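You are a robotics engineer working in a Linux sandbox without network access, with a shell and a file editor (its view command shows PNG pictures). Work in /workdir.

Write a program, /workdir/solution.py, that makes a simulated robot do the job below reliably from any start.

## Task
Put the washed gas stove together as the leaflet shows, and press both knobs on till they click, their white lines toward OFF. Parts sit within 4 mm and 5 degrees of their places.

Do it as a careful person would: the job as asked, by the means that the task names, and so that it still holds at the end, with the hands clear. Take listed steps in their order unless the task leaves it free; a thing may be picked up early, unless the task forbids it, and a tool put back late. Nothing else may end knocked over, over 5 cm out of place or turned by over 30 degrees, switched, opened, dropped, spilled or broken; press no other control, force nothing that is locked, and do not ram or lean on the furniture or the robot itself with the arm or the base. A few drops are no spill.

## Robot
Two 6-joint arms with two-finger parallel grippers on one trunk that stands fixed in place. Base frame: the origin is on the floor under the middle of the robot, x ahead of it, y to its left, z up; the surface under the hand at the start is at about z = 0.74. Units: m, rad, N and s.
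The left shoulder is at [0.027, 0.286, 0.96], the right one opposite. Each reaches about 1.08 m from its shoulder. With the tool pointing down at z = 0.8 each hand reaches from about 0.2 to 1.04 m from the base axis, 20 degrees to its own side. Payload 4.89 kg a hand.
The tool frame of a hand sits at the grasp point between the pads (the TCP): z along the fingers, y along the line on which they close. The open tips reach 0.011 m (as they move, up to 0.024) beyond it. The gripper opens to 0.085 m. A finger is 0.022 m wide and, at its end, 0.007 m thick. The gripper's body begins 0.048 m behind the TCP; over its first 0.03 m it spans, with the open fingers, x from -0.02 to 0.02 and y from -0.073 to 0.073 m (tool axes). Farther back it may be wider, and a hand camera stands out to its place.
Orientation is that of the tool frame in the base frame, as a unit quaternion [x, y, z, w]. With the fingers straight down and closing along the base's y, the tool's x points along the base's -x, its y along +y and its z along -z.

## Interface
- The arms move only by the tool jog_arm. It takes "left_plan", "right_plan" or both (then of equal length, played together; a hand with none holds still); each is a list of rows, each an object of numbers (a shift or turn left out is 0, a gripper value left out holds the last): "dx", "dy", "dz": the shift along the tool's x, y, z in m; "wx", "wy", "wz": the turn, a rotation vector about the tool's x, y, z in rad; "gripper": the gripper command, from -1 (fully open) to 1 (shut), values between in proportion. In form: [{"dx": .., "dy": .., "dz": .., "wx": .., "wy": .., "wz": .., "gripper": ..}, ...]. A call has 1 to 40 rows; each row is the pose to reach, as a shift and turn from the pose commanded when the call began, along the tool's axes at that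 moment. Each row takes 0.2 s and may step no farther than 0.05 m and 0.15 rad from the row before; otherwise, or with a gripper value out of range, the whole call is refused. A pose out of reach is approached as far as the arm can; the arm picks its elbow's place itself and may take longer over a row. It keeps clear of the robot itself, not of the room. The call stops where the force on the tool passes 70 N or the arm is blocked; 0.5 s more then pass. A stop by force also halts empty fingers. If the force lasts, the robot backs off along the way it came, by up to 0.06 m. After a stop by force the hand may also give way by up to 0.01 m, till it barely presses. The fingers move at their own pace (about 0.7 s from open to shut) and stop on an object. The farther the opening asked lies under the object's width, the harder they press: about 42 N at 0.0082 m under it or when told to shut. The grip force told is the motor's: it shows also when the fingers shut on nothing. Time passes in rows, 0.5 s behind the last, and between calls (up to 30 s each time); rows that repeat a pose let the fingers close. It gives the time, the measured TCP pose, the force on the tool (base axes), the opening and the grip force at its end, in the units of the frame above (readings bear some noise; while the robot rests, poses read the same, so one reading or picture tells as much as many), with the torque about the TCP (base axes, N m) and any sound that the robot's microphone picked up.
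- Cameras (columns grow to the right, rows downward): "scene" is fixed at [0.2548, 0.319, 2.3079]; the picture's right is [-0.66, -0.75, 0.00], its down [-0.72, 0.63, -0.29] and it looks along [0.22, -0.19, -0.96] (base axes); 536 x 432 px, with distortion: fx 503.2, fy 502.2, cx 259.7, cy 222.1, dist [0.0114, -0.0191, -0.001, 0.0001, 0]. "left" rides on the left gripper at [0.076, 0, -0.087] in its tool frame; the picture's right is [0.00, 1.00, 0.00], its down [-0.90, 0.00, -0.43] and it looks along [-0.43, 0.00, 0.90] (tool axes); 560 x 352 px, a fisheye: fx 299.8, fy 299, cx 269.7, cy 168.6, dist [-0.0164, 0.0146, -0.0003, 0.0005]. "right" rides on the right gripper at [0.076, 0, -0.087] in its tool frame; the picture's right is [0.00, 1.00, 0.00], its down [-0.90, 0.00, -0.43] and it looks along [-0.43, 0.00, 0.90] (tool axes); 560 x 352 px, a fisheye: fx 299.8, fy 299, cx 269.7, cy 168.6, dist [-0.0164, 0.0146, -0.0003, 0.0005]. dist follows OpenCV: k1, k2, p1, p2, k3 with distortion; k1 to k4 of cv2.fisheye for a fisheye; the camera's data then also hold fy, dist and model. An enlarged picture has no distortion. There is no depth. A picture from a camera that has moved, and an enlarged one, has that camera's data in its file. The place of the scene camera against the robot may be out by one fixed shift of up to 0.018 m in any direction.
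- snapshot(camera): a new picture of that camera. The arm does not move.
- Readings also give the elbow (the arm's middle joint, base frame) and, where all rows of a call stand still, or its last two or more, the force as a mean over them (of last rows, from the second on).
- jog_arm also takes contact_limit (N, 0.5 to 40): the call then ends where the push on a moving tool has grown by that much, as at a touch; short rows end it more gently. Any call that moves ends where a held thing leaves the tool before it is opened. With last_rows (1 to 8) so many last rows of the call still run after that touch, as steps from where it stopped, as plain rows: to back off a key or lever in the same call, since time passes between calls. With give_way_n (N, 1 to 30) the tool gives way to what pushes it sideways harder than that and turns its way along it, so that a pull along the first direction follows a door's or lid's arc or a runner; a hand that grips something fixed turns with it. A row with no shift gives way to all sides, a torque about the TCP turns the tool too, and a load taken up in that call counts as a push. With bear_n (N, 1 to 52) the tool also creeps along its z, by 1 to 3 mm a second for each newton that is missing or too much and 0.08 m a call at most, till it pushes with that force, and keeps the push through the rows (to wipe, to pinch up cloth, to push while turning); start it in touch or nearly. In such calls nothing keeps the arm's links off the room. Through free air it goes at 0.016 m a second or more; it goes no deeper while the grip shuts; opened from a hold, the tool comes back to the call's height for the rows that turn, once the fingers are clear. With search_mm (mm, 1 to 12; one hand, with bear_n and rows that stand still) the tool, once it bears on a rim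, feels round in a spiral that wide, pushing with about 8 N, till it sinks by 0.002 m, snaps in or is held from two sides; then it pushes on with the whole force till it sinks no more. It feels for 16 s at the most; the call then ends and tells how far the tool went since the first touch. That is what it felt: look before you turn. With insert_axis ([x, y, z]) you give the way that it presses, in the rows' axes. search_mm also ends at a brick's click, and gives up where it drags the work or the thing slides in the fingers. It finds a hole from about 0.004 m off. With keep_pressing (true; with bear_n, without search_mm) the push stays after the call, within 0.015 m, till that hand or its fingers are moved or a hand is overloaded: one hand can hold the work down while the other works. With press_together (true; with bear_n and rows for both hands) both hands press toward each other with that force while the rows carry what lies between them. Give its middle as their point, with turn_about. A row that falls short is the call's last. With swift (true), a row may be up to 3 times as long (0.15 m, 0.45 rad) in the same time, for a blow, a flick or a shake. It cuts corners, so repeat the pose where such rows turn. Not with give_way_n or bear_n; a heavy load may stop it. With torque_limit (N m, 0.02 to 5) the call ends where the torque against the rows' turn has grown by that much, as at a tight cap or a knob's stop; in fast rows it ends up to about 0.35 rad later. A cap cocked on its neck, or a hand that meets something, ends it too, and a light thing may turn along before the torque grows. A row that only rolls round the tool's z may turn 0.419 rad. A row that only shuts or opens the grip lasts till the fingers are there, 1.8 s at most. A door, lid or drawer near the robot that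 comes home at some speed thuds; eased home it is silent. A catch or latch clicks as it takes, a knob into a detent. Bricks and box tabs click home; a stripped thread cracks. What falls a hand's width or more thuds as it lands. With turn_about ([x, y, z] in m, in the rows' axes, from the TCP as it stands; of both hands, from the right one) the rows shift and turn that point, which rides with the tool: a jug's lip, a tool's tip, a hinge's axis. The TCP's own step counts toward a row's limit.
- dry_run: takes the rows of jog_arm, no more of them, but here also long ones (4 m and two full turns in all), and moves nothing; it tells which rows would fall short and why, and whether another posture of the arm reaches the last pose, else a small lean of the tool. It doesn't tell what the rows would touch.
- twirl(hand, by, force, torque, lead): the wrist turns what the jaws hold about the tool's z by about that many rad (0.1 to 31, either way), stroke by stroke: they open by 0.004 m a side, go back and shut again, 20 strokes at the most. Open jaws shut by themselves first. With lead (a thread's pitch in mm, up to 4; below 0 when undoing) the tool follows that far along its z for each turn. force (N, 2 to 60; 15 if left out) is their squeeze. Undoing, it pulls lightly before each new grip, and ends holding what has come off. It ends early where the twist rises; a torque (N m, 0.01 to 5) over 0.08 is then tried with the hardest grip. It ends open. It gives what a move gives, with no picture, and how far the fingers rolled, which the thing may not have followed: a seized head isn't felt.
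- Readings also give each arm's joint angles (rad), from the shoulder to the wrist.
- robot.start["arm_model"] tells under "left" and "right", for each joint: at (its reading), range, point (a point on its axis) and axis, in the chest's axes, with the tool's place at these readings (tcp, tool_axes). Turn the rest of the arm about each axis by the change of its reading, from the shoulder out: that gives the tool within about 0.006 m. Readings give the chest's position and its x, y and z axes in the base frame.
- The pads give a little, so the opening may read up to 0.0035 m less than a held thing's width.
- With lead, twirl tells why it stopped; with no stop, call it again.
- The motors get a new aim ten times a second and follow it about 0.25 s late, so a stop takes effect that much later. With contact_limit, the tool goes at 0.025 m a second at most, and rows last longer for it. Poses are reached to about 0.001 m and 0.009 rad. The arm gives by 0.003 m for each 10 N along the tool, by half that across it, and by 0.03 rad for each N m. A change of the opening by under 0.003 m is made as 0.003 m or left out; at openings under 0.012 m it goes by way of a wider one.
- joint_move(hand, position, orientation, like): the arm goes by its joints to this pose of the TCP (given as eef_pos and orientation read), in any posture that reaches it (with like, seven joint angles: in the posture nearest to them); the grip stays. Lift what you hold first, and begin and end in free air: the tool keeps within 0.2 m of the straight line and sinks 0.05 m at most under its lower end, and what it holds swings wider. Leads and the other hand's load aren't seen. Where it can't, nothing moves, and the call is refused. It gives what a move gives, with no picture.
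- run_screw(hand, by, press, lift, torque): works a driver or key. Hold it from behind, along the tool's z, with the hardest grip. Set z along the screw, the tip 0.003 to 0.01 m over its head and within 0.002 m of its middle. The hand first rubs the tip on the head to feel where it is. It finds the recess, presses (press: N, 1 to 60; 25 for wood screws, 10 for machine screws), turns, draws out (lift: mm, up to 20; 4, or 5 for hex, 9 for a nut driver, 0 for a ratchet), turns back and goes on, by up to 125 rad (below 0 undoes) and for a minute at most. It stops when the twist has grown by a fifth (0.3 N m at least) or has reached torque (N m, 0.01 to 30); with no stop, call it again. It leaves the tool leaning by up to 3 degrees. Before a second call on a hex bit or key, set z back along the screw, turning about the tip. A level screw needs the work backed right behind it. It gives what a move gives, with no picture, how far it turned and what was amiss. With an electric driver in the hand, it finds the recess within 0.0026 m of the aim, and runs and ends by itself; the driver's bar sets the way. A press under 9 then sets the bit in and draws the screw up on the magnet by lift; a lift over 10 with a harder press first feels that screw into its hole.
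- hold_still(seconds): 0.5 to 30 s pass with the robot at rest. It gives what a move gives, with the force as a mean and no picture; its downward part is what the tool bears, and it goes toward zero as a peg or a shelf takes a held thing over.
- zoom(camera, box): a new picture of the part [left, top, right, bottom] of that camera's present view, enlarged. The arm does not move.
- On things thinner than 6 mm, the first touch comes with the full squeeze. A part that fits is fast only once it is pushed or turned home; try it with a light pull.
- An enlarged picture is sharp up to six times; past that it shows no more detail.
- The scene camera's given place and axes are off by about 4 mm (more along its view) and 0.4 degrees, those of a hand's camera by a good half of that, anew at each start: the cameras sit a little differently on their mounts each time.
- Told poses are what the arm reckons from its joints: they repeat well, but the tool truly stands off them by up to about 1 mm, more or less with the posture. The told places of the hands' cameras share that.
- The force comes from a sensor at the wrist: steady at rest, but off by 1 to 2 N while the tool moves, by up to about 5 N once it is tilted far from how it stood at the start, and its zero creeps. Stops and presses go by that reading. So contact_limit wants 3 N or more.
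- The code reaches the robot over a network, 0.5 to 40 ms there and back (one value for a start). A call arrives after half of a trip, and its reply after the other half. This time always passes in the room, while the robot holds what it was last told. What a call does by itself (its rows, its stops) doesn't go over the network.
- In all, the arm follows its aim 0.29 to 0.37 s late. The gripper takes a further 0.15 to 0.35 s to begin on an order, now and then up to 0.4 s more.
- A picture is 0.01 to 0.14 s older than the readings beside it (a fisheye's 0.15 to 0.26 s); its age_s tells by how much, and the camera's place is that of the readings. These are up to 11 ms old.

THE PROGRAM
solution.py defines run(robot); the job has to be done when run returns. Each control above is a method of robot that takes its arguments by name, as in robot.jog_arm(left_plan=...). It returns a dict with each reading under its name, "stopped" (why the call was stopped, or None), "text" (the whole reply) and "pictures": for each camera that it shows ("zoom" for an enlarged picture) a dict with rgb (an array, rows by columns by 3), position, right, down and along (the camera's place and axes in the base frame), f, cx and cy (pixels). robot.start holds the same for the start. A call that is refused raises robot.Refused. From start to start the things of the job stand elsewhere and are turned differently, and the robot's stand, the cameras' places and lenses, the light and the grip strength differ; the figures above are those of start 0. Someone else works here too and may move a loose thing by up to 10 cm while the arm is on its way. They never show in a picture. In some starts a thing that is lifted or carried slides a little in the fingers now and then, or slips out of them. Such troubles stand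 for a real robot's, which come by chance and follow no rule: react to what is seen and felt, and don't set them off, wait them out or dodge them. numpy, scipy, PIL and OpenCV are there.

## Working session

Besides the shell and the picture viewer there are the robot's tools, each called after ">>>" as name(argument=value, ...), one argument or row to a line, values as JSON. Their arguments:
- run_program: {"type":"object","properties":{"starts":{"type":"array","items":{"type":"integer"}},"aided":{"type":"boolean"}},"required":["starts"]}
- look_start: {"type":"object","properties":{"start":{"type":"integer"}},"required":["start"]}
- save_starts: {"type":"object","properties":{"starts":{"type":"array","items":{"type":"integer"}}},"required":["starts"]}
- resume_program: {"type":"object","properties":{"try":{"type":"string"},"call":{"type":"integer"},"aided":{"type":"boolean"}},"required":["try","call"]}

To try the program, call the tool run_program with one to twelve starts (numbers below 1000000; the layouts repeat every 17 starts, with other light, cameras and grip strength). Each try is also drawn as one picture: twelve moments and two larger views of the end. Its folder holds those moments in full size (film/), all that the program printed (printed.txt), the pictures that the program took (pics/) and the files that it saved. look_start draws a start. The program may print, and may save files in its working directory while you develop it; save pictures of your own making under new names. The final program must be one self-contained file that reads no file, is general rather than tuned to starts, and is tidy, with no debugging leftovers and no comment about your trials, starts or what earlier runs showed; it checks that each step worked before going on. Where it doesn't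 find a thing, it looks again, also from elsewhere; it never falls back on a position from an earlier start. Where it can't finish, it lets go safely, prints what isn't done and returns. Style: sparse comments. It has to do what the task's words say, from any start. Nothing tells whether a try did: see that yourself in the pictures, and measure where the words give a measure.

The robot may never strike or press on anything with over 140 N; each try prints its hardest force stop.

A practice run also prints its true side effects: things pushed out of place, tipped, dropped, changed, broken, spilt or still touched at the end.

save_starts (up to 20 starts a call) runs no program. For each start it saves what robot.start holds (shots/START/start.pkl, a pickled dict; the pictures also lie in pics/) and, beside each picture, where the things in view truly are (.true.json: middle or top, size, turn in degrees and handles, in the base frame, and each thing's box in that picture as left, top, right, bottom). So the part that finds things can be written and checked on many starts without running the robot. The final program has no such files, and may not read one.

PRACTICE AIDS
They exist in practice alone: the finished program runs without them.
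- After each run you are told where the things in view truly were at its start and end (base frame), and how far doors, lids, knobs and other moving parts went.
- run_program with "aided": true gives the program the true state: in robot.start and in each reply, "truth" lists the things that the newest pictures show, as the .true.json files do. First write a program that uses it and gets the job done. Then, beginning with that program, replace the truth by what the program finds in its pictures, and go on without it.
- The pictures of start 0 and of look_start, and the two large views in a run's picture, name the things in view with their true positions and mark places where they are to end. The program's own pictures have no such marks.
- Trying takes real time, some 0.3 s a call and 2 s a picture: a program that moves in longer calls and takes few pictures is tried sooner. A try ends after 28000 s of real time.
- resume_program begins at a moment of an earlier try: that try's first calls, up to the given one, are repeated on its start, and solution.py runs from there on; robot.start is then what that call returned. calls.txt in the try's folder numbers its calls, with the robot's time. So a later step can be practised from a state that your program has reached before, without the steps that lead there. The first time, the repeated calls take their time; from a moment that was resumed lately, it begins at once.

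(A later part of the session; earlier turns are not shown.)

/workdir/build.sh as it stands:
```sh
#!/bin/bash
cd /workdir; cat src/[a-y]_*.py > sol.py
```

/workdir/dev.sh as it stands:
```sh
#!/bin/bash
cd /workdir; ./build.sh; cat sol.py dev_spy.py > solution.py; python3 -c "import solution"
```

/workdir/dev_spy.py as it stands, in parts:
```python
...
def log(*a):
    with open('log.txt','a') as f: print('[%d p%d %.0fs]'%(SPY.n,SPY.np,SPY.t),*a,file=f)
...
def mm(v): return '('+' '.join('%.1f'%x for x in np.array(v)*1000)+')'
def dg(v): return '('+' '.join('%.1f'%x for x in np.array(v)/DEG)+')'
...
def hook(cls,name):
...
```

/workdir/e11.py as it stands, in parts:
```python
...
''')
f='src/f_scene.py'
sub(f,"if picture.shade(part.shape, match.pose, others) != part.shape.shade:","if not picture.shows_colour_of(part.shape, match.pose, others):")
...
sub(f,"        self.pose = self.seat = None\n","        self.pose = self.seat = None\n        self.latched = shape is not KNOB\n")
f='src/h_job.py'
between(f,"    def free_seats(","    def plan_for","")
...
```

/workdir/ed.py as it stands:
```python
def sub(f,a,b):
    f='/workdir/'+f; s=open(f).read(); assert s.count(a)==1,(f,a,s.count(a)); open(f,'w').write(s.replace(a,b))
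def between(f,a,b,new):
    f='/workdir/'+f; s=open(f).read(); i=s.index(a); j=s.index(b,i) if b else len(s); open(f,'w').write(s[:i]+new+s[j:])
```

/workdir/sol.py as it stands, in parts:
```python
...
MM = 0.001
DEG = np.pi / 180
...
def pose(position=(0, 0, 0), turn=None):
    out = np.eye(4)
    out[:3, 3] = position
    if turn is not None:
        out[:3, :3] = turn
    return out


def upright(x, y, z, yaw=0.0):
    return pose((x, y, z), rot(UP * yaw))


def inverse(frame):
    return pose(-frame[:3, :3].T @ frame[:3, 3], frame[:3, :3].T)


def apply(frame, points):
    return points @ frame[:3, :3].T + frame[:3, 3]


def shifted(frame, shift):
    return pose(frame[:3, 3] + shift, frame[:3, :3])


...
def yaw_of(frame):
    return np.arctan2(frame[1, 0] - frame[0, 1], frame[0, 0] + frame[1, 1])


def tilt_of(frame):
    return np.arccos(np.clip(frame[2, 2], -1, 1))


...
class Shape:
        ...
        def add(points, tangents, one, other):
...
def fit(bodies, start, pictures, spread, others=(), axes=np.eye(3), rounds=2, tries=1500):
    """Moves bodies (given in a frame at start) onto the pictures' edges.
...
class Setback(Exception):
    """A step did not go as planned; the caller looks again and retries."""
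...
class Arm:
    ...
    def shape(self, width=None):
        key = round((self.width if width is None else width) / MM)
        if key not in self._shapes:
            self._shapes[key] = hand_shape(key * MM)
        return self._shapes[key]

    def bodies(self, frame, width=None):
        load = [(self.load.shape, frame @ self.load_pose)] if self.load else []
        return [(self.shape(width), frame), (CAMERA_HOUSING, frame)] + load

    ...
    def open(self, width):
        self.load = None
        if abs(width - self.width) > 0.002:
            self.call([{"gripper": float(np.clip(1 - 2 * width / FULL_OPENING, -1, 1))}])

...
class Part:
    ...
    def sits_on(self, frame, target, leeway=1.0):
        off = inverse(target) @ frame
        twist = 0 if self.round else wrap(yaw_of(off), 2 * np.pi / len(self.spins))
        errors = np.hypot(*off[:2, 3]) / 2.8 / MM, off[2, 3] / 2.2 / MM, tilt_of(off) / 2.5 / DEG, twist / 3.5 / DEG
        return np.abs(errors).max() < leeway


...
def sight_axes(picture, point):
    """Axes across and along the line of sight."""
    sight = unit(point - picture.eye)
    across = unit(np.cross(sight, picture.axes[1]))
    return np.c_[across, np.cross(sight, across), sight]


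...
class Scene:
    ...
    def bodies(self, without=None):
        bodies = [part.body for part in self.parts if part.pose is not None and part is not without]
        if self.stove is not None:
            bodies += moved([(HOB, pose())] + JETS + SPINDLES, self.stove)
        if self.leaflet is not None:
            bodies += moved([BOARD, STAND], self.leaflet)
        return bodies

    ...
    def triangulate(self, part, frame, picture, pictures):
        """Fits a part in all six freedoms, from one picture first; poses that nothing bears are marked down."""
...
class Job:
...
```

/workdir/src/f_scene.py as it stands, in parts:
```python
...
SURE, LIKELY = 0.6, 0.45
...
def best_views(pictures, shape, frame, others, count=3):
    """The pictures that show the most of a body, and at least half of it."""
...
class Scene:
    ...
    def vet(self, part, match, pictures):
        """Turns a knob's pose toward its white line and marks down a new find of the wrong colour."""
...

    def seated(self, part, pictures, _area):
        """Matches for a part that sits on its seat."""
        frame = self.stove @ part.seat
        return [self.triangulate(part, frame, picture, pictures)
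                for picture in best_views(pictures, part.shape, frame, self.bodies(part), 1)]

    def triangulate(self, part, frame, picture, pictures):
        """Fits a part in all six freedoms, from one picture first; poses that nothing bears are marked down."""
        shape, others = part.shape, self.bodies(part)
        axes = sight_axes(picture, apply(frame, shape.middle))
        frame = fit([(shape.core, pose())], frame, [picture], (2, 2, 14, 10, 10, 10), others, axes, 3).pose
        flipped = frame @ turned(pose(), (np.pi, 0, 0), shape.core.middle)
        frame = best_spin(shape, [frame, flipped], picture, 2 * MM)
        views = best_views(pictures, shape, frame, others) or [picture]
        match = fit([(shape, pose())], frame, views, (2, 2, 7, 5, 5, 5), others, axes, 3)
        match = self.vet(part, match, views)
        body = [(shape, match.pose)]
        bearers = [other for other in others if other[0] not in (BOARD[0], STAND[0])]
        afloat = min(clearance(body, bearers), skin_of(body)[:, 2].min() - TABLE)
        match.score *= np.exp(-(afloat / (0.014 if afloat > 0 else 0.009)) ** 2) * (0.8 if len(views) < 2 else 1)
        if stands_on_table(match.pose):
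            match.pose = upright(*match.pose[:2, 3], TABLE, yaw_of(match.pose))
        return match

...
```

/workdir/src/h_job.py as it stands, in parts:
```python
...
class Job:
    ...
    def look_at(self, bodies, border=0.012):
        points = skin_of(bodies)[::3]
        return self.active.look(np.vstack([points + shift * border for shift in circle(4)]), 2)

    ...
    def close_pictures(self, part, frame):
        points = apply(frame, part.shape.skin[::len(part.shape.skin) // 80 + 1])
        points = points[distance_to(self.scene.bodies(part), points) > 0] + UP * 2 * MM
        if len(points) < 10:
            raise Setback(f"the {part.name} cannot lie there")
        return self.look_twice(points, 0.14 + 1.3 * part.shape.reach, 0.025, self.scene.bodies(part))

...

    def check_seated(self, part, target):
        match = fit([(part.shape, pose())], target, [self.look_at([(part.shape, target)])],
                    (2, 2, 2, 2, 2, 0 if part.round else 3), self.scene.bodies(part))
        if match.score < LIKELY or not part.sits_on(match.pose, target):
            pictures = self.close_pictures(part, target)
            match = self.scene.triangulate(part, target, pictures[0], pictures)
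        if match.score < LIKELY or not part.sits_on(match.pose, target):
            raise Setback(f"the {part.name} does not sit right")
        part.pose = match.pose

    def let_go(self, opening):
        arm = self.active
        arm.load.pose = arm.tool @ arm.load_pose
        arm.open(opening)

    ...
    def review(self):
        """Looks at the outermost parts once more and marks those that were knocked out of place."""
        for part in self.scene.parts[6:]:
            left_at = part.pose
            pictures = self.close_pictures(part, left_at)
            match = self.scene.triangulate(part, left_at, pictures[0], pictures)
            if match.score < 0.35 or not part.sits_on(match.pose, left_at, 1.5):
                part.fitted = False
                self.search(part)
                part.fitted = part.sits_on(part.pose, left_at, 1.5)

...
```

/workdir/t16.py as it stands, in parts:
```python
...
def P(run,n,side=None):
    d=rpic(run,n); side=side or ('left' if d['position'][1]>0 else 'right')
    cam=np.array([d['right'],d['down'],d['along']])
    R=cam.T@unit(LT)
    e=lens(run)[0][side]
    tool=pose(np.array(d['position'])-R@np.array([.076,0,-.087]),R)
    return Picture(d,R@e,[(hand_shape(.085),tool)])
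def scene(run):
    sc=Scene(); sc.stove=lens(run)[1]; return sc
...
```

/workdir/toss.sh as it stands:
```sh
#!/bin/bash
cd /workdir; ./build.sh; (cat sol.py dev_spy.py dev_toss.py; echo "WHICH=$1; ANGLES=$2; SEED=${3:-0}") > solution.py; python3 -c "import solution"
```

```bash
cd /workdir; cat > t23.py <<'E'
from tools import *
from sol import *
from t16 import *
rng=np.random.default_rng(0)
for run,n,side,k,xy in (('027_start204',(81,82),'right',9,(.693,-.091)),('027_start212',(86,87),'left',8,(.662,.127)),('027_start212',(86,87),'right',8,(.662,.127)),('025_start215',(72,73),'left',8,(.714,.209))):
    sc=scene(run)
    for p in sc.parts: p.fitted=True; p.pose=sc.stove@p.seat
    part=sc.parts[k]; at=upright(*xy,part.pose[2,3],yaw_of(part.pose))
    pics=[P(run,i,side) for i in n]; print(run,side,[np.round(p.eye,2) for p in pics])
    for _ in range(8):
        a=shifted(at,rng.normal(size=3)*MM); sh=part.shape; others=sc.bodies(part)
        c=fit([(sh.core,pose())],a,pics[:1],(2,2,14,10,10,10),others,sight_axes(pics[0],apply(a,sh.middle)),3); oc=inverse(at)@c.pose
        m=sc.triangulate(part,a,pics[0],pics); o=inverse(at)@m.pose
        d=fit([(sh,pose())],a,pics,(2,2,2,2,2,3),others,rounds=3); od=inverse(at)@d.pose
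        print('  core',round(c.score,2),np.round(oc[:3,3]*1000),round(tilt_of(oc)/DEG),'| tri',round(m.score,2),np.round(o[:3,3]*1000,1),round(tilt_of(o)/DEG,1),'| direct',round(d.score,2),np.round(od[:3,3]*1000,1),round(tilt_of(od)/DEG,1))
E
OMP_NUM_THREADS=1 python3 t23.py
```

```text
027_start204 right [array([ 0.66, -0.11,  1.12]), array([ 0.57, -0.08,  1.04])]
  core 0.79 [-0.  0.  1.] 1 | tri 0.72 [0.2 0.3 0.5] 0.1 | direct 0.73 [0.2 0.3 0.5] 0.1
  core 0.79 [-0.  0.  1.] 1 | tri 0.72 [0.2 0.3 0.5] 0.1 | direct 0.73 [0.2 0.3 0.5] 0.1
  core 0.79 [-0.  0.  1.] 1 | tri 0.72 [0.2 0.3 0.5] 0.1 | direct 0.73 [0.2 0.3 0.5] 0.1
  core 0.79 [-0.  0.  1.] 1 | tri 0.72 [0.2 0.3 0.5] 0.1 | direct 0.73 [0.2 0.3 0.5] 0.1
  core 0.79 [-0.  0.  1.] 1 | tri 0.72 [0.2 0.3 0.5] 0.1 | direct 0.73 [0.2 0.3 0.5] 0.1
  core 0.79 [-0.  0.  1.] 1 | tri 0.72 [0.2 0.3 0.5] 0.1 | direct 0.73 [0.2 0.3 0.5] 0.1
  core 0.79 [-0.  0.  1.] 1 | tri 0.72 [0.2 0.3 0.5] 0.1 | direct 0.73 [0.2 0.3 0.5] 0.1
  core 0.79 [-0.  0.  1.] 1 | tri 0.72 [0.2 0.3 0.5] 0.1 | direct 0.73 [0.2 0.3 0.5] 0.1
027_start212 left [array([0.54, 0.12, 1.05]), array([0.66, 0.22, 1.12])]
  core 0.0 [ -0.  11. -17.] 0 | tri 0.6 [ 0.1 -0.4 -1.3] 0.2 | direct 0.81 [ 0.1 -0.8 -0.7] 0.3
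  core 0.0 [  0.  11. -21.] 6 | tri 0.6 [ 0.1 -0.4 -1.3] 0.2 | direct 0.81 [ 0.1 -0.8 -0.7] 0.3
  core 0.0 [  0.  10. -18.] 2 | tri 0.6 [ 0.1 -0.4 -1.3] 0.2 | direct 0.81 [ 0.1 -0.8 -0.7] 0.3
  core 0.69 [ 0.  0. -1.] 1 | tri 0.79 [ 0.1 -0.8 -0.7] 0.3 | direct 0.81 [ 0.1 -0.8 -0.7] 0.3
  core 0.69 [ 0.  0. -1.] 1 | tri 0.79 [ 0.1 -0.8 -0.7] 0.3 | direct 0.81 [ 0.1 -0.8 -0.7] 0.3
  core 0.0 [  1.  13. -21.] 2 | tri 0.6 [ 0.1 -0.4 -1.3] 0.2 | direct 0.81 [ 0.1 -0.8 -0.7] 0.3
  core 0.0 [ -0.  11. -17.] 0 | tri 0.6 [ 0.1 -0.4 -1.3] 0.2 | direct 0.81 [ 0.1 -0.8 -0.7] 0.3
  core 0.68 [ 0.  0. -1.] 1 | tri 0.79 [ 0.1 -0.8 -0.7] 0.3 | direct 0.81 [ 0.1 -0.8 -0.7] 0.3
027_start212 right [array([0.53, 0.12, 1.05]), array([0.66, 0.22, 1.12])]
  core 0.0 [  0.   8. -16.] 4 | tri 0.6 [ 0.9 -3.4 -0.6] 0.2 | direct 0.8 [ 1.  -3.9 -0. ] 0.3
  core 0.64 [ 1. -3. -1.] 0 | tri 0.79 [ 1.  -3.9 -0. ] 0.3 | direct 0.8 [ 1.  -3.9 -0. ] 0.3
  core 0.64 [ 1. -3. -1.] 0 | tri 0.79 [ 1.  -3.9 -0. ] 0.3 | direct 0.8 [ 1.  -3.9 -0. ] 0.3
  core 0.0 [  1.   7. -17.] 1 | tri 0.61 [ 0.9 -3.4 -0.6] 0.2 | direct 0.8 [ 1.  -3.9 -0. ] 0.3
  core 0.64 [ 1. -3. -1.] 0 | tri 0.79 [ 1.  -3.9 -0. ] 0.3 | direct 0.8 [ 1.  -3.9 -0. ] 0.3
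  core 0.0 [ -0.   8. -21.] 4 | tri 0.14 [ 2.5  0.5 -7.1] 2.0 | direct 0.8 [ 1.  -3.9 -0. ] 0.3
  core 0.0 [  0.   9. -17.] 2 | tri 0.61 [ 0.9 -3.4 -0.6] 0.2 | direct 0.8 [ 1.  -3.9 -0. ] 0.3
  core 0.64 [ 1. -3. -1.] 0 | tri 0.79 [ 1.  -3.9 -0. ] 0.3 | direct 0.8 [ 1.  -3.9 -0. ] 0.3
025_start215 left [array([0.67, 0.22, 1.13]), array([0.64, 0.1 , 1.05])]
  core 0.86 [0. 1. 0.] 0 | tri 0.82 [-0.1  0.8  0.2] 0.2 | direct 0.82 [-0.1  0.8  0.2] 0.2
  core 0.86 [0. 1. 0.] 0 | tri 0.82 [-0.1  0.8  0.2] 0.2 | direct 0.82 [-0.1  0.8  0.2] 0.2
  core 0.86 [0. 1. 0.] 0 | tri 0.82 [-0.1  0.8  0.2] 0.2 | direct 0.82 [-0.1  0.8  0.2] 0.2
  core 0.86 [0. 1. 0.] 0 | tri 0.82 [-0.1  0.8  0.2] 0.2 | direct 0.82 [-0.1  0.8  0.2] 0.2
  core 0.0 [  2.   7. -35.] 0 | tri 0.0 [ -5.7   5.2 -19.2] 6.4 | direct 0.82 [-0.1  0.8  0.2] 0.2
  core 0.0 [  2.   7. -35.] 0 | tri 0.0 [ -3.4   4.8 -22.7] 4.5 | direct 0.82 [-0.1  0.8  0.2] 0.2
  core 0.86 [0. 1. 0.] 0 | tri 0.82 [-0.1  0.8  0.2] 0.2 | direct 0.82 [-0.1  0.8  0.2] 0.2
  core 0.86 [0. 1. 0.] 0 | tri 0.82 [-0.1  0.8  0.2] 0.2 | direct 0.82 [-0.1  0.8  0.2] 0.2
```

```bash
cd /workdir; cat > e1.py <<'E'
from ed import *
f='src/f_scene.py'
between(f,'    def seated(self','    def triangulate','''    def seated(self, part, pictures, _area):
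        """Matches for a part that sits on its seat."""
        frame = self.stove @ part.seat
        views = best_views(pictures, part.shape, frame, self.bodies(part))
        return [self.confirm(part, frame, views)] if views else []

    def confirm(self, part, frame, pictures):
        """Fits a part that should be very near this pose."""
        spread = 2, 2, 2, 2, 2, 0 if part.round else 3
        match = fit([(part.shape, pose())], frame, pictures, spread, self.bodies(part), rounds=3)
        return self.vet(part, match, pictures)

''')
sub(f,'''        frame = fit([(shape.core, pose())], frame, [picture], (2, 2, 14, 10, 10, 10), others, axes, 3).pose
''','''        core = fit([(shape.core, pose())], frame, [picture], (2, 2, 14, 10, 10, 10), others, axes, 3)
        frame = core.pose if core.score > 0.2 else frame
''')
f='src/h_job.py'
between(f,'    def check_seated','    def let_go','''    def check_seated(self, part, target):
        match = self.scene.confirm(part, target, [self.look_at([(part.shape, target)])])
        if match.score < LIKELY or not part.sits_on(match.pose, target):
            match = self.scene.confirm(part, target, self.close_pictures(part, target))
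        if match.score < LIKELY or not part.sits_on(match.pose, target):
            raise Setback(f"the {part.name} does not sit right")
        part.pose = upright(*match.pose[:2, 3], target[2, 3], yaw_of(match.pose))

''')
sub(f,'''            pictures = self.close_pictures(part, left_at)
            match = self.scene.triangulate(part, left_at, pictures[0], pictures)
            if match.score < 0.35 or''','''            match = self.scene.confirm(part, left_at, self.close_pictures(part, left_at))
            if match.score < LIKELY or''')
open('dev_spy.py','a').write('''@hook(Scene,'confirm')
def _(sc,m,part,frame,pics):
    if len(pics)>1: o=inverse(frame)@m.pose; log('  confirm',part.name,'%.2f'%m.score,mm(o[:3,3]),dg([tilt_of(o),yaw_of(o)]))
''')
E
python3 e1.py; ./dev.sh; OMP_NUM_THREADS=1 python3 t23.py | grep -o "tri [0-9.]*" | sort | uniq -c
```

```text
      8 tri 0.72
     16 tri 0.79
      8 tri 0.82
```

>>> run_program(
  starts=[207,208,210,216,217,218,219,220],
  aided=true,
)

```text
start 207: the program ran to its end; ended at 672 s after 327 calls; force stops 0; side effects: none; picture: runs/028_start207/film.png
truly, at the start (base frame, m): gas stove middle [0.729, 0.095, 0.783], turned -86.0 degrees; large drip pan middle [0.692, 0.554, 0.748], turned -170.0 degrees; large burner base middle [0.54, 0.544, 0.753], turned 36.0 degrees; large flame ring middle [0.624, 0.706, 0.749], turned -6.0 degrees; large burner cap middle [0.793, 0.736, 0.748], turned -117.0 degrees; large pan support middle [0.891, 0.493, 0.771], turned -100.0 degrees; small drip pan middle [0.538, -0.251, 0.748], turned -87.0 degrees; small burner base middle [0.489, -0.416, 0.753], turned 47.0 degrees; small flame ring middle [0.722, -0.295, 0.749], turned 124.0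 degrees; small burner cap middle [0.683, -0.217, 0.748], turned 62.0 degrees; small pan support middle [0.867, -0.354, 0.771], turned 179.0 degrees; stove knob middle [0.919, 0.644, 0.754], turned 45.0 degrees; stove knob middle [0.857, -0.223, 0.754], turned -101.0 degrees
truly, at the end (base frame, m): gas stove middle [0.729, 0.095, 0.783], turned -86.0 degrees; large drip pan middle [0.74, 0.215, 0.816], turned 164.0 degrees; large burner base middle [0.741, 0.214, 0.825], turned -5.0 degrees; large flame ring middle [0.741, 0.215, 0.84], turned -62.0 degrees; large burner cap middle [0.741, 0.214, 0.85], turned -158.0 degrees; large pan support middle [0.74, 0.215, 0.84], turned -177.0 degrees; small drip pan middle [0.756, -0.021, 0.816], turned -68.0 degrees; small burner base middle [0.756, -0.021, 0.825], turned 91.0 degrees; small flame ring middle [0.756, -0.021, 0.84], turned 142.0 degrees; small burner cap middle [0.756, -0.021, 0.85], turned 33.0 degrees; small pan support middle [0.755, -0.021, 0.84], turned -87.0 degrees; stove knob middle [0.617, 0.14, 0.825], turned -86.0 degrees; stove knob middle [0.624, 0.036, 0.825], turned -87.0 degrees
The stove is put together.

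start 208: the program ran to its end; ended at 635 s after 331 calls; force stops 0; side effects: none; picture: runs/028_start208/film.png
truly, at the start (base frame, m): gas stove middle [0.642, 0.01, 0.783], turned -90.0 degrees; large drip pan middle [0.581, 0.343, 0.748], turned 90.0 degrees; large burner base middle [0.492, 0.49, 0.753], turned -172.0 degrees; large flame ring middle [0.608, 0.576, 0.749], turned 93.0 degrees; large burner cap middle [0.853, 0.507, 0.748], turned 92.0 degrees; large pan support middle [0.754, 0.374, 0.771], turned 97.0 degrees; small drip pan middle [0.546, -0.326, 0.748], turned -52.0 degrees; small burner base middle [0.469, -0.513, 0.753], turned -177.0 degrees; small flame ring middle [0.681, -0.539, 0.749], turned 108.0 degrees; small burner cap middle [0.732, -0.282, 0.748], turned -154.0 degrees; small pan support middle [0.893, -0.34, 0.771], turned 176.0 degrees; stove knob middle [0.832, 0.188, 0.754], turned -166.0 degrees; stove knob middle [0.594, -0.535, 0.754], turned -68.0 degrees
truly, at the end (base frame, m): gas stove middle [0.642, 0.01, 0.783], turned -90.0 degrees; large drip pan middle [0.66, 0.128, 0.816], turned 78.0 degrees; large burner base middle [0.661, 0.128, 0.825], turned 143.0 degrees; large flame ring middle [0.661, 0.128, 0.84], turned 48.0 degrees; large burner cap middle [0.661, 0.128, 0.85], turned 62.0 degrees; large pan support middle [0.661, 0.128, 0.84], turned 0.0 degrees; small drip pan middle [0.66, -0.108, 0.816], turned -36.0 degrees; small burner base middle [0.66, -0.108, 0.825], turned -137.0 degrees; small flame ring middle [0.66, -0.108, 0.84], turned 152.0 degrees; small burner cap middle [0.661, -0.108, 0.85], turned 161.0 degrees; small pan support middle [0.659, -0.108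, 0.84], turned 180.0 degrees; stove knob middle [0.532, 0.062, 0.825], turned -90.0 degrees; stove knob middle [0.532, -0.042, 0.825], turned -90.0 degrees
The stove is put together.

start 210: the program ran to its end; ended at 659 s after 338 calls; force stops 0; side effects: none; picture: runs/028_start210/film.png
truly, at the start (base frame, m): gas stove middle [0.695, -0.091, 0.783], turned -88.0 degrees; large drip pan middle [0.664, 0.251, 0.748], turned -91.0 degrees; large burner base middle [0.567, 0.435, 0.753], turned 107.0 degrees; large flame ring middle [0.834, 0.526, 0.749], turned 128.0 degrees; large burner cap middle [0.877, 0.431, 0.748], turned -114.0 degrees; large pan support middle [0.872, 0.256, 0.771], turned -82.0 degrees; small drip pan middle [0.665, -0.441, 0.748], turned 60.0 degrees; small burner base middle [0.584, -0.57, 0.753], turned 141.0 degrees; small flame ring middle [0.678, -0.62, 0.749], turned 32.0 degrees; small burner cap middle [0.861, -0.697, 0.748], turned -179.0 degrees; small pan support middle [0.823, -0.467, 0.771], turned -179.0 degrees; stove knob middle [0.669, 0.389, 0.754], turned 146.0 degrees; stove knob middle [0.911, -0.279, 0.754], turned -26.0 degrees
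truly, at the end (base frame, m): gas stove middle [0.695, -0.091, 0.783], turned -88.0 degrees; large drip pan middle [0.709, 0.028, 0.816], turned -116.0 degrees; large burner base middle [0.709, 0.028, 0.825], turned 64.0 degrees; large flame ring middle [0.709, 0.029, 0.84], turned 85.0 degrees; large burner cap middle [0.709, 0.029, 0.85], turned -156.0 degrees; large pan support middle [0.71, 0.028, 0.84], turned -88.0 degrees; small drip pan middle [0.718, -0.208, 0.816], turned 95.0 degrees; small burner base middle [0.716, -0.208, 0.825], turned 175.0 degrees; small flame ring middle [0.716, -0.209, 0.84], turned 65.0 degrees; small burner cap middle [0.716, -0.209, 0.85], turned -146.0 degrees; small pan support middle [0.719, -0.208, 0.84], turned -88.0 degrees; stove knob middle [0.583, -0.042, 0.825], turned -88.0 degrees; stove knob middle [0.587, -0.146, 0.825], turned -88.0 degrees
The stove is put together.

start 216: the program ran to its end; ended at 639 s after 335 calls; force stops 0; side effects: none; picture: runs/028_start216/film.png
truly, at the start (base frame, m): gas stove middle [0.736, -0.036, 0.783], turned -90.0 degrees; large drip pan middle [0.568, 0.299, 0.748], turned -9.0 degrees; large burner base middle [0.546, 0.485, 0.753], turned -161.0 degrees; large flame ring middle [0.633, 0.466, 0.749], turned 6.0 degrees; large burner cap middle [0.759, 0.469, 0.748], turned -75.0 degrees; large pan support middle [0.768, 0.304, 0.771], turned 177.0 degrees; small drip pan middle [0.549, -0.349, 0.748], turned -86.0 degrees; small burner base middle [0.527, -0.527, 0.753], turned -70.0 degrees; small flame ring middle [0.703, -0.533, 0.749], turned -50.0 degrees; small burner cap middle [0.612, -0.661, 0.748], turned 106.0 degrees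; small pan support middle [0.843, -0.463, 0.771], turned -45.0 degrees; stove knob middle [1.0, 0.324, 0.754], turned 97.0 degrees; stove knob middle [0.673, -0.433, 0.754], turned 178.0 degrees
truly, at the end (base frame, m): gas stove middle [0.736, -0.036, 0.783], turned -90.0 degrees; large drip pan middle [0.756, 0.082, 0.816], turned -23.0 degrees; large burner base middle [0.756, 0.082, 0.825], turned 153.0 degrees; large flame ring middle [0.756, 0.083, 0.84], turned -25.0 degrees; large burner cap middle [0.757, 0.083, 0.85], turned -106.0 degrees; large pan support middle [0.757, 0.082, 0.84], turned 90.0 degrees; small drip pan middle [0.755, -0.154, 0.816], turned -71.0 degrees; small burner base middle [0.755, -0.154, 0.825], turned -29.0 degrees; small flame ring middle [0.754, -0.154, 0.84], turned -20.0 degrees; small burner cap middle [0.755, -0.154, 0.85], turned 151.0 degrees; small pan support middle [0.755, -0.154, 0.84], turned 0.0 degrees; stove knob middle [0.627, 0.017, 0.825], turned -90.0 degrees; stove knob middle [0.626, -0.087, 0.825], turned -90.0 degrees
The stove is put together.

start 217: the program ran to its end; ended at 740 s after 358 calls; force stops 0; side effects: none; picture: runs/028_start217/film.png
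truly, at the start (base frame, m): gas stove middle [0.535, 0.067, 0.783], turned -87.0 degrees; large drip pan middle [0.565, 0.5, 0.748], turned -108.0 degrees; large burner base middle [0.427, 0.692, 0.753], turned -6.0 degrees; large flame ring middle [0.668, 0.665, 0.749], turned -71.0 degrees; large burner cap middle [0.531, 0.661, 0.748], turned 152.0 degrees; large pan support middle [0.797, 0.478, 0.771], turned 3.0 degrees; small drip pan middle [0.503, -0.43, 0.748], turned 109.0 degrees; small burner base middle [0.656, -0.465, 0.753], turned -115.0 degrees; small flame ring middle [0.483, -0.265, 0.749], turned 51.0 degrees; small burner cap middle [0.668, -0.377, 0.748], turned 158.0 degrees; small pan support middle [0.82, -0.219, 0.771], turned 0.0 degrees; stove knob middle [0.934, 0.51, 0.754], turned -99.0 degrees; stove knob middle [0.735, -0.386, 0.754], turned 106.0 degrees
truly, at the end (base frame, m): gas stove middle [0.535, 0.067, 0.783], turned -87.0 degrees; large drip pan middle [0.548, 0.186, 0.816], turned -149.0 degrees; large burner base middle [0.547, 0.186, 0.825], turned -80.0 degrees; large flame ring middle [0.547, 0.186, 0.84], turned -117.0 degrees; large burner cap middle [0.548, 0.186, 0.85], turned 94.0 degrees; large pan support middle [0.548, 0.187, 0.84], turned -87.0 degrees; small drip pan middle [0.559, -0.049, 0.816], turned 141.0 degrees; small burner base middle [0.56, -0.05, 0.825], turned -82.0 degrees; small flame ring middle [0.559, -0.049, 0.84], turned 64.0 degrees; small burner cap middle [0.56, -0.049, 0.85], turned -171.0 degrees; small pan support middle [0.559, -0.05, 0.84], turned 3.0 degrees; stove knob middle [0.423, 0.113, 0.825], turned -87.0 degrees; stove knob middle [0.429, 0.01, 0.825], turned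 -87.0 degrees
The stove is put together.

start 218: the program ran to its end; ended at 585 s after 321 calls; force stops 0; side effects: none; picture: runs/028_start218/film.png
truly, at the start (base frame, m): gas stove middle [0.603, 0.011, 0.783], turned -88.0 degrees; large drip pan middle [0.642, 0.37, 0.748], turned -17.0 degrees; large burner base middle [0.463, 0.474, 0.753], turned -60.0 degrees; large flame ring middle [0.431, 0.345, 0.749], turned -175.0 degrees; large burner cap middle [0.75, 0.6, 0.748], turned -116.0 degrees; large pan support middle [0.831, 0.431, 0.771], turned -85.0 degrees; small drip pan middle [0.439, -0.459, 0.748], turned 13.0 degrees; small burner base middle [0.608, -0.392, 0.753], turned -11.0 degrees; small flame ring middle [0.492, -0.587, 0.749], turned -55.0 degrees; small burner cap middle [0.5, -0.286, 0.748], turned 20.0 degrees; small pan support middle [0.791, -0.33, 0.771], turned -16.0 degrees; stove knob middle [0.675, 0.53, 0.754], turned -111.0 degrees; stove knob middle [0.71, -0.625, 0.754], turned -17.0 degrees
truly, at the end (base frame, m): gas stove middle [0.603, 0.011, 0.783], turned -88.0 degrees; large drip pan middle [0.617, 0.13, 0.816], turned -30.0 degrees; large burner base middle [0.617, 0.13, 0.825], turned -103.0 degrees; large flame ring middle [0.618, 0.13, 0.84], turned 157.0 degrees; large burner cap middle [0.618, 0.13, 0.85], turned -158.0 degrees; large pan support middle [0.617, 0.129, 0.84], turned -177.0 degrees; small drip pan middle [0.626, -0.105, 0.816], turned 61.0 degrees; small burner base middle [0.626, -0.105, 0.825], turned 19.0 degrees; small flame ring middle [0.626, -0.106, 0.84], turned 4.0 degrees; small burner cap middle [0.626, -0.107, 0.85], turned 97.0 degrees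; small pan support middle [0.627, -0.105, 0.84], turned 3.0 degrees; stove knob middle [0.491, 0.059, 0.825], turned -88.0 degrees; stove knob middle [0.495, -0.045, 0.825], turned -87.0 degrees
The stove is put together.

start 219: the program ran to its end; ended at 609 s after 332 calls; force stops 0; side effects: none; picture: runs/028_start219/film.png
truly, at the start (base frame, m): gas stove middle [0.679, 0.04, 0.783], turned -92.0 degrees; large drip pan middle [0.662, 0.416, 0.748], turned 177.0 degrees; large burner base middle [0.593, 0.624, 0.753], turned 120.0 degrees; large flame ring middle [0.713, 0.574, 0.749], turned 80.0 degrees; large burner cap middle [0.854, 0.593, 0.748], turned -174.0 degrees; large pan support middle [0.972, 0.342, 0.771], turned 4.0 degrees; small drip pan middle [0.595, -0.565, 0.748], turned -111.0 degrees; small burner base middle [0.629, -0.445, 0.753], turned 15.0 degrees; small flame ring middle [0.808, -0.303, 0.749], turned -15.0 degrees; small burner cap middle [0.733, -0.438, 0.748], turned -97.0 degrees; small pan support middle [0.926, -0.344, 0.771], turned 179.0 degrees; stove knob middle [0.843, 0.331, 0.754], turned -139.0 degrees; stove knob middle [0.604, -0.299, 0.754], turned -143.0 degrees
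truly, at the end (base frame, m): gas stove middle [0.679, 0.04, 0.783], turned -92.0 degrees; large drip pan middle [0.703, 0.157, 0.816], turned 144.0 degrees; large burner base middle [0.702, 0.157, 0.825], turned 73.0 degrees; large flame ring middle [0.703, 0.157, 0.84], turned 32.0 degrees; large burner cap middle [0.703, 0.157, 0.85], turned 152.0 degrees; large pan support middle [0.703, 0.157, 0.84], turned 177.0 degrees; small drip pan middle [0.694, -0.078, 0.816], turned -71.0 degrees; small burner base middle [0.693, -0.079, 0.825], turned 42.0 degrees; small flame ring middle [0.693, -0.079, 0.84], turned -2.0 degrees; small burner cap middle [0.694, -0.079, 0.85], turned -68.0 degrees; small pan support middle [0.695, -0.077, 0.84], turned -92.0 degrees; stove knob middle [0.572, 0.096, 0.825], turned -93.0 degrees; stove knob middle [0.568, -0.008, 0.825], turned -93.0 degrees
The stove is put together.

start 220: the program ran to its end; ended at 689 s after 355 calls; force stops 0; side effects: none; picture: runs/028_start220/film.png
truly, at the start (base frame, m): gas stove middle [0.769, 0.022, 0.783], turned 0.0 degrees; large drip pan middle [0.665, 0.398, 0.748], turned -171.0 degrees; large burner base middle [0.702, 0.623, 0.753], turned -53.0 degrees; large flame ring middle [0.976, 0.591, 0.749], turned 3.0 degrees; large burner cap middle [0.748, 0.255, 0.748], turned 76.0 degrees; large pan support middle [0.91, 0.424, 0.771], turned -120.0 degrees; small drip pan middle [0.62, -0.32, 0.748], turned 6.0 degrees; small burner base middle [0.87, -0.495, 0.753], turned 146.0 degrees; small flame ring middle [1.011, -0.189, 0.749], turned 94.0 degrees; small burner cap middle [0.776, -0.485, 0.748], turned -13.0 degrees; small pan support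 middle [0.771, -0.238, 0.771], turned -179.0 degrees; stove knob middle [0.847, 0.278, 0.754], turned 113.0 degrees; stove knob middle [0.977, -0.382, 0.754], turned 11.0 degrees
truly, at the end (base frame, m): gas stove middle [0.769, 0.022, 0.783], turned 0.0 degrees; large drip pan middle [0.652, 0.042, 0.816], turned 160.0 degrees; large burner base middle [0.652, 0.042, 0.825], turned -98.0 degrees; large flame ring middle [0.653, 0.042, 0.84], turned -27.0 degrees; large burner cap middle [0.653, 0.042, 0.85], turned 132.0 degrees; large pan support middle [0.653, 0.042, 0.84], turned -180.0 degrees; small drip pan middle [0.888, 0.041, 0.816], turned -9.0 degrees; small burner base middle [0.888, 0.04, 0.825], turned -174.0 degrees; small flame ring middle [0.887, 0.041, 0.84], turned 64.0 degrees; small burner cap middle [0.887, 0.04, 0.85], turned 39.0 degrees; small pan support middle [0.889, 0.041, 0.84], turned 1.0 degrees; stove knob middle [0.717, -0.087, 0.825], turned 0.0 degrees; stove knob middle [0.821, -0.087, 0.825], turned 0.0 degrees
The stove is put together.
```

```bash
cd /workdir; for d in runs/028_*; do echo "== $d searches: $(grep -c 'it sank' $d/log.txt)"; grep -E "!!|FOUND|laid|STOP" $d/log.txt | grep -v "it sank" | cut -c1-140; done; echo lowest scores; for k in "seat" "load" "check"; do echo $k $(grep -h "   $k 0" runs/028_*/log.txt | sed "s/.* $k \(0\.[0-9]*\).*/\1/" | sort -n | head -5); done; echo pick $(grep -ho "fit 0.[0-9]* err" runs/028_*/log.txt | cut -d' ' -f2 | sort -n | head -5); grep -h confirm runs/028_*/log.txt | awk '{for(i=1;i<=NF;i++) if($i ~ /^0\.[0-9][0-9]$/) print $i,$0}' | sort -n | head -4 | cut -c1-120
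```

```text
== runs/028_start207 searches: 1
[98 p32 197s] !! pick_up Setback missed the small burner base lastfit 0.90
[108 p36 242s] FOUND small burner base (547.4 -493.7 753.0) tilt 0 err(0.4 0.3 0.0) tilt 0.0/0
== runs/028_start208 searches: 0
== runs/028_start210 searches: 0
[63 p26 134s] !! pick_up Setback the small drip pan is not where it was lastfit 0.03
[73 p30 172s] FOUND small drip pan (655.9 -501.7 748.0) tilt 0 err(-0.1 0.3 0.0) tilt 0.0/0
== runs/028_start216 searches: 0
== runs/028_start217 searches: 0
[265 p64 501s] STOP stopped in row 18 (right hand): the held thing left the tool; the commanded pose is now the measured one [array([ 0.577,
[265 p64 501s] !! go Setback the small burner's knob slipped out of the fingers lastfit 0.75
[275 p68 546s] FOUND small burner's knob (607.4 -296.5 754.0) tilt 0 err(-1.6 -0.5 0.0) tilt 0.0/0 dyaw -0.4
[287 p69 572s] STOP stopped in row 14 (right hand): the held thing left the tool; the commanded pose is now the measured one [array([ 0.551,
[287 p69 572s] !! go Setback the small burner's knob slipped out of the fingers lastfit 0.72
[298 p73 619s] FOUND small burner's knob (577.6 -274.0 754.0) tilt 0 err(-1.4 -1.0 0.0) tilt 0.0/0 dyaw -0.5
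== runs/028_start218 searches: 0
== runs/028_start219 searches: 1
== runs/028_start220 searches: 0
[177 p46 338s] !! pick_up Setback missed the large burner cap lastfit 0.94
[187 p50 379s] FOUND large burner cap (712.9 206.2 748.0) tilt 0 err(1.9 0.2 0.0) tilt 0.0/0
lowest scores
seat 0.51 0.51 0.53 0.59 0.59
load 0.59 0.60 0.69 0.70 0.72
check 0.70 0.73 0.74 0.75 0.76
pick 0.60 0.62 0.64 0.67 0.68
0.62 [320 p79 580s]   confirm small burner's knob 0.62 (0.1 -0.5 0.9) (0.7 0.2)
0.68 [315 p77 570s]   confirm large burner's knob 0.68 (0.3 -0.3 0.4) (0.9 0.8)
0.68 [350 p84 680s]   confirm large burner's knob 0.68 (-1.4 1.2 0.7) (0.2 -1.5)
0.69 [308 p71 578s]   confirm large burner cap 0.69 (0.2 -0.1 0.5) (0.6 -0.0)
```

```bash
cd /workdir; for d in runs/02[578]_*; do [ -f $d/log.txt ] && awk -v d=$d '/PICK/{p=$5" "$6" "$7} /   seat 0\.[45]/{print d,p,$0} /   load 0\.[456]/{print d,p,$0}' $d/log.txt | cut -c1-150; done; sed -n '/def sight_seat/,/def levelled/p' src/h_job.py
```

```text
runs/025_start209 large pan support [235 p59 557s]   seat 0.57 n342 (0.3 0.3 0.0) view (-0.2 0.2 36.5)
runs/025_start209 second knob left [302 p71 695s]   seat 0.58 n384 (-1.3 -0.3 0.0) view (2.9 -24.7 36.6)
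runs/025_start211 small burner cap [271 p67 610s]   load 0.62 n185 shift (0.6 -0.1 -0.9) turn (-0.3 0.1 0.1) err(-0.4 -0.2 0.6) tilt 0.2/0
runs/025_start211 small pan support [312 p74 694s]   seat 0.57 n398 (3.4 -1.2 0.0) view (-50.1 48.7 66.1)
runs/025_start214 small pan support [224 p57 438s]   seat 0.58 n324 (0.4 0.1 0.0) view (-0.1 0.1 36.2)
runs/027_start204 small pan support [255 p64 491s]   seat 0.59 n331 (0.5 -0.9 0.0) view (0.1 -0.0 36.2)
runs/027_start205 large burner cap [173 p46 367s]   load 0.68 n208 shift (0.3 -0.7 -0.5) turn (0.3 -0.1 -0.1) err(0.7 0.2 0.6) tilt 0.7/1
runs/027_start212 small pan support [242 p62 474s]   seat 0.51 n330 (0.7 -0.7 0.0) view (0.2 -0.1 36.0)
runs/027_start212 small pan support [276 p71 557s]   seat 0.55 n327 (1.5 -0.2 0.0) view (0.2 -0.2 35.9)
runs/028_start217 small pan support [220 p57 416s]   seat 0.59 n328 (-1.9 -1.5 0.0) view (-0.1 -0.2 36.6)
runs/028_start218 large pan support [208 p53 374s]   seat 0.53 n358 (-0.3 0.1 0.0) view (-0.1 -0.1 65.8)
runs/028_start219 large flame ring [126 p37 246s]   seat 0.51 n514 (-0.3 0.4 0.0) view (47.2 -15.1 26.7)
runs/028_start219 small pan support [236 p57 438s]   seat 0.51 n322 (1.3 0.5 0.0) view (-0.0 0.1 35.5)
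runs/028_start220 small burner base [117 p36 231s]   load 0.69 n634 shift (-0.2 -0.2 -0.5) turn (-0.2 0.2 0.1) err(-0.7 0.0 0.0) tilt 0.6/0
runs/028_start220 small burner cap [220 p57 441s]   load 0.59 n182 shift (-0.1 0.1 0.2) turn (-1.2 0.6 -7.6) err(-0.1 0.6 -0.3) tilt 1.2/1
runs/028_start220 small pan support [262 p64 524s]   seat 0.59 n324 (0.9 -1.8 0.0) view (-0.1 -0.1 35.9)
runs/028_start220 small burner's knob [315 p73 619s]   load 0.60 n347 shift (-0.2 -0.3 -1.0) turn (-0.6 0.5 -1.7) err(-1.1 -0.5 0.4) tilt 0.8/0 dyaw 0
    def sight_seat(self, plan):
        """The seat's pose as the camera of the loaded hand sees it."""
        arm, stove = plan.arm, self.scene.stove
        part, stack = arm.load, self.scene.stack_at(arm.load.seat)
        mates = [stack[0]] if len(stack) < 3 else [stack[-1], stack[-2]] if part.round else [stack[1], stack[-2]]
        views = self.planner.views_past_load(arm, plan.place, moved(mates[:1], stove), part.depth + 0.02)
        for view, span in zip(views, (3, 5, 8)):
            self.go(arm, view)
            picture = self.look_at(moved(mates[:1], stove))
            for mate in mates:
                others = moved([body for body in stack if body is not mate], stove) + arm.bodies(arm.tool)[2:]
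                match = fit([mate], stove, [picture], (span, span, 0, 0, 0, 0), others)
                if match.score > LIKELY and match.count > 30:
                    return match.pose @ part.seat
        self.stove_in_doubt = True
        raise Setback(f"the seat of the {part.name} is not seen")

    def levelled(self, target):
```

```bash
cd /workdir; cat > dev_room.py <<'E'


_pf=Job.plan_for; _once=set()
def _plan(j,part,arms,to_seat=True):
    if j.scene.parts.index(part) in (0,3,4) and part.name not in _once:
        _once.add(part.name); return None
    return _pf(j,part,arms,to_seat)
Job.plan_for=_plan
E
./build.sh; cat sol.py dev_spy.py dev_room.py > solution.py; python3 -c "import solution"
```

```text
(no output)
```

>>> run_program(
  starts=[229,233],
  aided=true,
)

```text
start 229: the program ran to its end; ended at 876 s after 395 calls; force stops 0; side effects: none; picture: runs/029_start229/film.png
truly, at the start (base frame, m): gas stove middle [0.645, 0.01, 0.783], turned -88.0 degrees; large drip pan middle [0.533, 0.338, 0.748], turned 172.0 degrees; large burner base middle [0.524, 0.512, 0.753], turned 175.0 degrees; large flame ring middle [0.609, 0.495, 0.749], turned -107.0 degrees; large burner cap middle [0.634, 0.617, 0.748], turned 158.0 degrees; large pan support middle [0.843, 0.369, 0.771], turned -102.0 degrees; small drip pan middle [0.575, -0.359, 0.748], turned -84.0 degrees; small burner base middle [0.512, -0.466, 0.753], turned 171.0 degrees; small flame ring middle [0.933, -0.378, 0.749], turned 26.0 degrees; small burner cap middle [0.588, -0.488, 0.748], turned -155.0 degrees; small pan support middle [0.735, -0.353, 0.771], turned 71.0 degrees; stove knob middle [0.912, 0.57, 0.754], turned 1.0 degrees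; stove knob middle [0.801, -0.494, 0.754], turned -57.0 degrees
truly, at the end (base frame, m): gas stove middle [0.645, 0.01, 0.783], turned -88.0 degrees; large drip pan middle [0.661, 0.129, 0.816], turned 159.0 degrees; large burner base middle [0.661, 0.128, 0.825], turned 122.0 degrees; large flame ring middle [0.661, 0.128, 0.84], turned -135.0 degrees; large burner cap middle [0.66, 0.127, 0.85], turned 120.0 degrees; large pan support middle [0.66, 0.129, 0.84], turned -178.0 degrees; small drip pan middle [0.666, -0.107, 0.816], turned -68.0 degrees; small burner base middle [0.666, -0.108, 0.825], turned -142.0 degrees; small flame ring middle [0.667, -0.108, 0.84], turned 13.0 degrees; small burner cap middle [0.668, -0.108, 0.85], turned -118.0 degrees; small pan support middle [0.666, -0.107, 0.84], turned 92.0 degrees; stove knob middle [0.534, 0.059, 0.825], turned -88.0 degrees; stove knob middle [0.537, -0.045, 0.825], turned -88.0 degrees
The stove is put together.

start 233: the program ran to its end; ended at 856 s after 408 calls; force stops 0; side effects: none; picture: runs/029_start233/film.png
truly, at the start (base frame, m): gas stove middle [0.736, -0.036, 0.783], turned -90.0 degrees; large drip pan middle [0.568, 0.299, 0.748], turned -9.0 degrees; large burner base middle [0.546, 0.485, 0.753], turned -161.0 degrees; large flame ring middle [0.633, 0.466, 0.749], turned 6.0 degrees; large burner cap middle [0.759, 0.469, 0.748], turned -75.0 degrees; large pan support middle [0.768, 0.304, 0.771], turned 177.0 degrees; small drip pan middle [0.549, -0.349, 0.748], turned -86.0 degrees; small burner base middle [0.527, -0.527, 0.753], turned -70.0 degrees; small flame ring middle [0.703, -0.533, 0.749], turned -50.0 degrees; small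 burner cap middle [0.612, -0.661, 0.748], turned 106.0 degrees; small pan support middle [0.843, -0.463, 0.771], turned -45.0 degrees; stove knob middle [1.0, 0.324, 0.754], turned 97.0 degrees; stove knob middle [0.673, -0.433, 0.754], turned 178.0 degrees
truly, at the end (base frame, m): gas stove middle [0.736, -0.036, 0.783], turned -90.0 degrees; large drip pan middle [0.756, 0.082, 0.816], turned -19.0 degrees; large burner base middle [0.756, 0.082, 0.825], turned 154.0 degrees; large flame ring middle [0.756, 0.082, 0.84], turned -25.0 degrees; large burner cap middle [0.756, 0.081, 0.85], turned -93.0 degrees; large pan support middle [0.756, 0.082, 0.84], turned 90.0 degrees; small drip pan middle [0.754, -0.154, 0.816], turned -71.0 degrees; small burner base middle [0.754, -0.155, 0.825], turned -29.0 degrees; small flame ring middle [0.754, -0.155, 0.84], turned -20.0 degrees; small burner cap middle [0.755, -0.155, 0.85], turned 151.0 degrees; small pan support middle [0.754, -0.154, 0.84], turned 0.0 degrees; stove knob middle [0.627, 0.017, 0.825], turned -90.0 degrees; stove knob middle [0.626, -0.087, 0.825], turned -91.0 degrees
The stove is put together.
```

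```bash
cd /workdir; for d in runs/029_*; do echo "== $d"; grep -E "!!|FOUND|laid|FINAL|END" $d/log.txt | cut -c1-140; done; ./toss.sh "[0,1]" "[150,165]" 1
```

```text
== runs/029_start229
[45 p20 105s]   laid (738.0 493.6 834.9) lean 0
[55 p24 148s] FOUND large burner base (737.3 493.2 753.0) tilt 0 err(0.3 0.2 0.0) tilt 0.0/0
[55 p24 148s] FINAL made room for large drip pan
[124 p37 281s]   laid (657.5 -480.4 828.9) lean 0
[134 p41 326s] FOUND small burner cap (656.8 -479.5 748.0) tilt 0 err(0.8 0.5 0.0) tilt 0.0/0
[134 p41 326s] FINAL made room for small burner base
[164 p46 388s]   laid (739.3 494.2 826.0) lean 0
[174 p50 429s] FOUND large burner cap (737.9 494.4 748.0) tilt 0 err(-0.1 1.4 0.0) tilt 0.0/0
[174 p50 429s] FINAL made room for large flame ring
[261 p67 586s] !! pick_up Setback missed the large pan support lastfit 0.84
[271 p71 629s] FOUND large pan support (791.7 354.7 771.3) tilt 0 err(-0.3 0.7 0.3) tilt 0.0/0 dyaw -0.4
[395 p99 876s] END cpu 192
== runs/029_start233
[45 p20 100s]   laid (832.2 312.0 873.4) lean 1
[55 p24 144s] FOUND large pan support (786.2 310.2 771.3) tilt 0 err(0.2 -0.8 0.3) tilt 0.0/0 dyaw -0.6
[55 p24 144s] FINAL made room for large drip pan
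[111 p36 247s] !! make_room Setback no grip on the small burner base lastfit 0.93
[122 p40 296s] FOUND small burner base (526.7 -527.3 753.0) tilt 0 err(-0.3 -0.3 0.0) tilt 0.0/0
[151 p45 355s]   laid (759.8 467.8 826.3) lean 0
[161 p49 394s] FOUND large burner cap (759.3 468.1 748.0) tilt 0 err(0.3 0.1 0.0) tilt 0.0/0
[161 p49 394s] FINAL made room for large flame ring
[343 p80 716s] !! install Setback the small burner's knob did not click lastfit 0.73
[353 p84 760s] FOUND small burner's knob (626.3 -87.4 825.0) tilt 1 err(0.3 0.6 -1.0) tilt 1.4/0 dyaw 0.9
[408 p99 856s] END cpu 194
```

>>> run_program(
  starts=[9,12],
  aided=true,
)

```text
start 9: the program ran to its end; ended at 467 s after 145 calls; force stops 0; side effects: none; picture: runs/030_start9/film.png
truly, at the start (base frame, m): gas stove middle [0.642, -0.04, 0.783], turned -90.0 degrees; large drip pan middle [0.522, 0.345, 0.748], turned -91.0 degrees; large burner base middle [0.521, 0.499, 0.753], turned -170.0 degrees; large flame ring middle [0.96, 0.454, 0.749], turned -42.0 degrees; large burner cap middle [0.922, 0.285, 0.748], turned 129.0 degrees; large pan support middle [0.721, 0.305, 0.771], turned -169.0 degrees; small drip pan middle [0.504, -0.375, 0.748], turned 47.0 degrees; small burner base middle [0.482, -0.536, 0.753], turned 2.0 degrees; small flame ring middle [0.722, -0.571, 0.749], turned -90.0 degrees; small burner cap middle [0.645, -0.317, 0.748], turned 126.0 degrees; small pan support middle [0.822, -0.444, 0.771], turned 9.0 degrees; stove knob middle [0.616, 0.558, 0.754], turned -3.0 degrees; stove knob middle [0.529, -0.612, 0.754], turned -29.0 degrees
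truly, at the end (base frame, m): gas stove middle [0.642, -0.04, 0.783], turned -90.0 degrees; large drip pan middle [0.768, 0.616, 0.748], turned -23.0 degrees; large burner base middle [0.521, 0.499, 0.753], turned -170.0 degrees; large flame ring middle [0.96, 0.454, 0.749], turned -42.0 degrees; large burner cap middle [0.922, 0.285, 0.748], turned 129.0 degrees; large pan support middle [0.721, 0.305, 0.771], turned -169.0 degrees; small drip pan middle [0.51, -0.345, 0.748], turned -116.0 degrees; small burner base middle [0.482, -0.536, 0.753], turned 2.0 degrees; small flame ring middle [0.722, -0.571, 0.749], turned -90.0 degrees; small burner cap middle [0.645, -0.317, 0.748], turned 126.0 degrees; small pan support middle [0.822, -0.444, 0.771], turned 9.0 degrees; stove knob middle [0.616, 0.558, 0.754], turned -3.0 degrees; stove knob middle [0.529, -0.612, 0.754], turned -29.0 degrees

start 12: the program ran to its end; ended at 218 s after 71 calls; force stops 0; side effects: none; picture: runs/030_start12/film.png
truly, at the start (base frame, m): gas stove middle [0.736, -0.036, 0.783], turned -90.0 degrees; large drip pan middle [0.568, 0.3, 0.748], turned -9.0 degrees; large burner base middle [0.546, 0.485, 0.753], turned -161.0 degrees; large flame ring middle [0.633, 0.466, 0.749], turned 6.0 degrees; large burner cap middle [0.759, 0.469, 0.748], turned -75.0 degrees; large pan support middle [0.768, 0.304, 0.771], turned 177.0 degrees; small drip pan middle [0.549, -0.349, 0.748], turned -86.0 degrees; small burner base middle [0.527, -0.527, 0.753], turned -70.0 degrees; small flame ring middle [0.703, -0.533, 0.749], turned -50.0 degrees; small burner cap middle [0.612, -0.661, 0.748], turned 106.0 degrees; small pan support middle [0.843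, -0.463, 0.771], turned -45.0 degrees; stove knob middle [1.0, 0.324, 0.754], turned 97.0 degrees; stove knob middle [0.673, -0.433, 0.754], turned 178.0 degrees
truly, at the end (base frame, m): gas stove middle [0.736, -0.036, 0.783], turned -90.0 degrees; large drip pan middle [0.524, 0.241, 0.748], turned 131.0 degrees; large burner base middle [0.546, 0.485, 0.753], turned -161.0 degrees; large flame ring middle [0.633, 0.466, 0.749], turned 6.0 degrees; large burner cap middle [0.759, 0.469, 0.748], turned -75.0 degrees; large pan support middle [0.768, 0.304, 0.771], turned 177.0 degrees; small drip pan middle [0.503, -0.365, 0.748], turned -2.0 degrees; small burner base middle [0.527, -0.527, 0.753], turned -70.0 degrees; small flame ring middle [0.703, -0.533, 0.749], turned -50.0 degrees; small burner cap middle [0.612, -0.661, 0.748], turned 106.0 degrees; small pan support middle [0.843, -0.463, 0.771], turned -45.0 degrees; stove knob middle [1.0, 0.324, 0.754], turned 97.0 degrees; stove knob middle [0.681, -0.44, 0.754], turned -178.0 degrees
```

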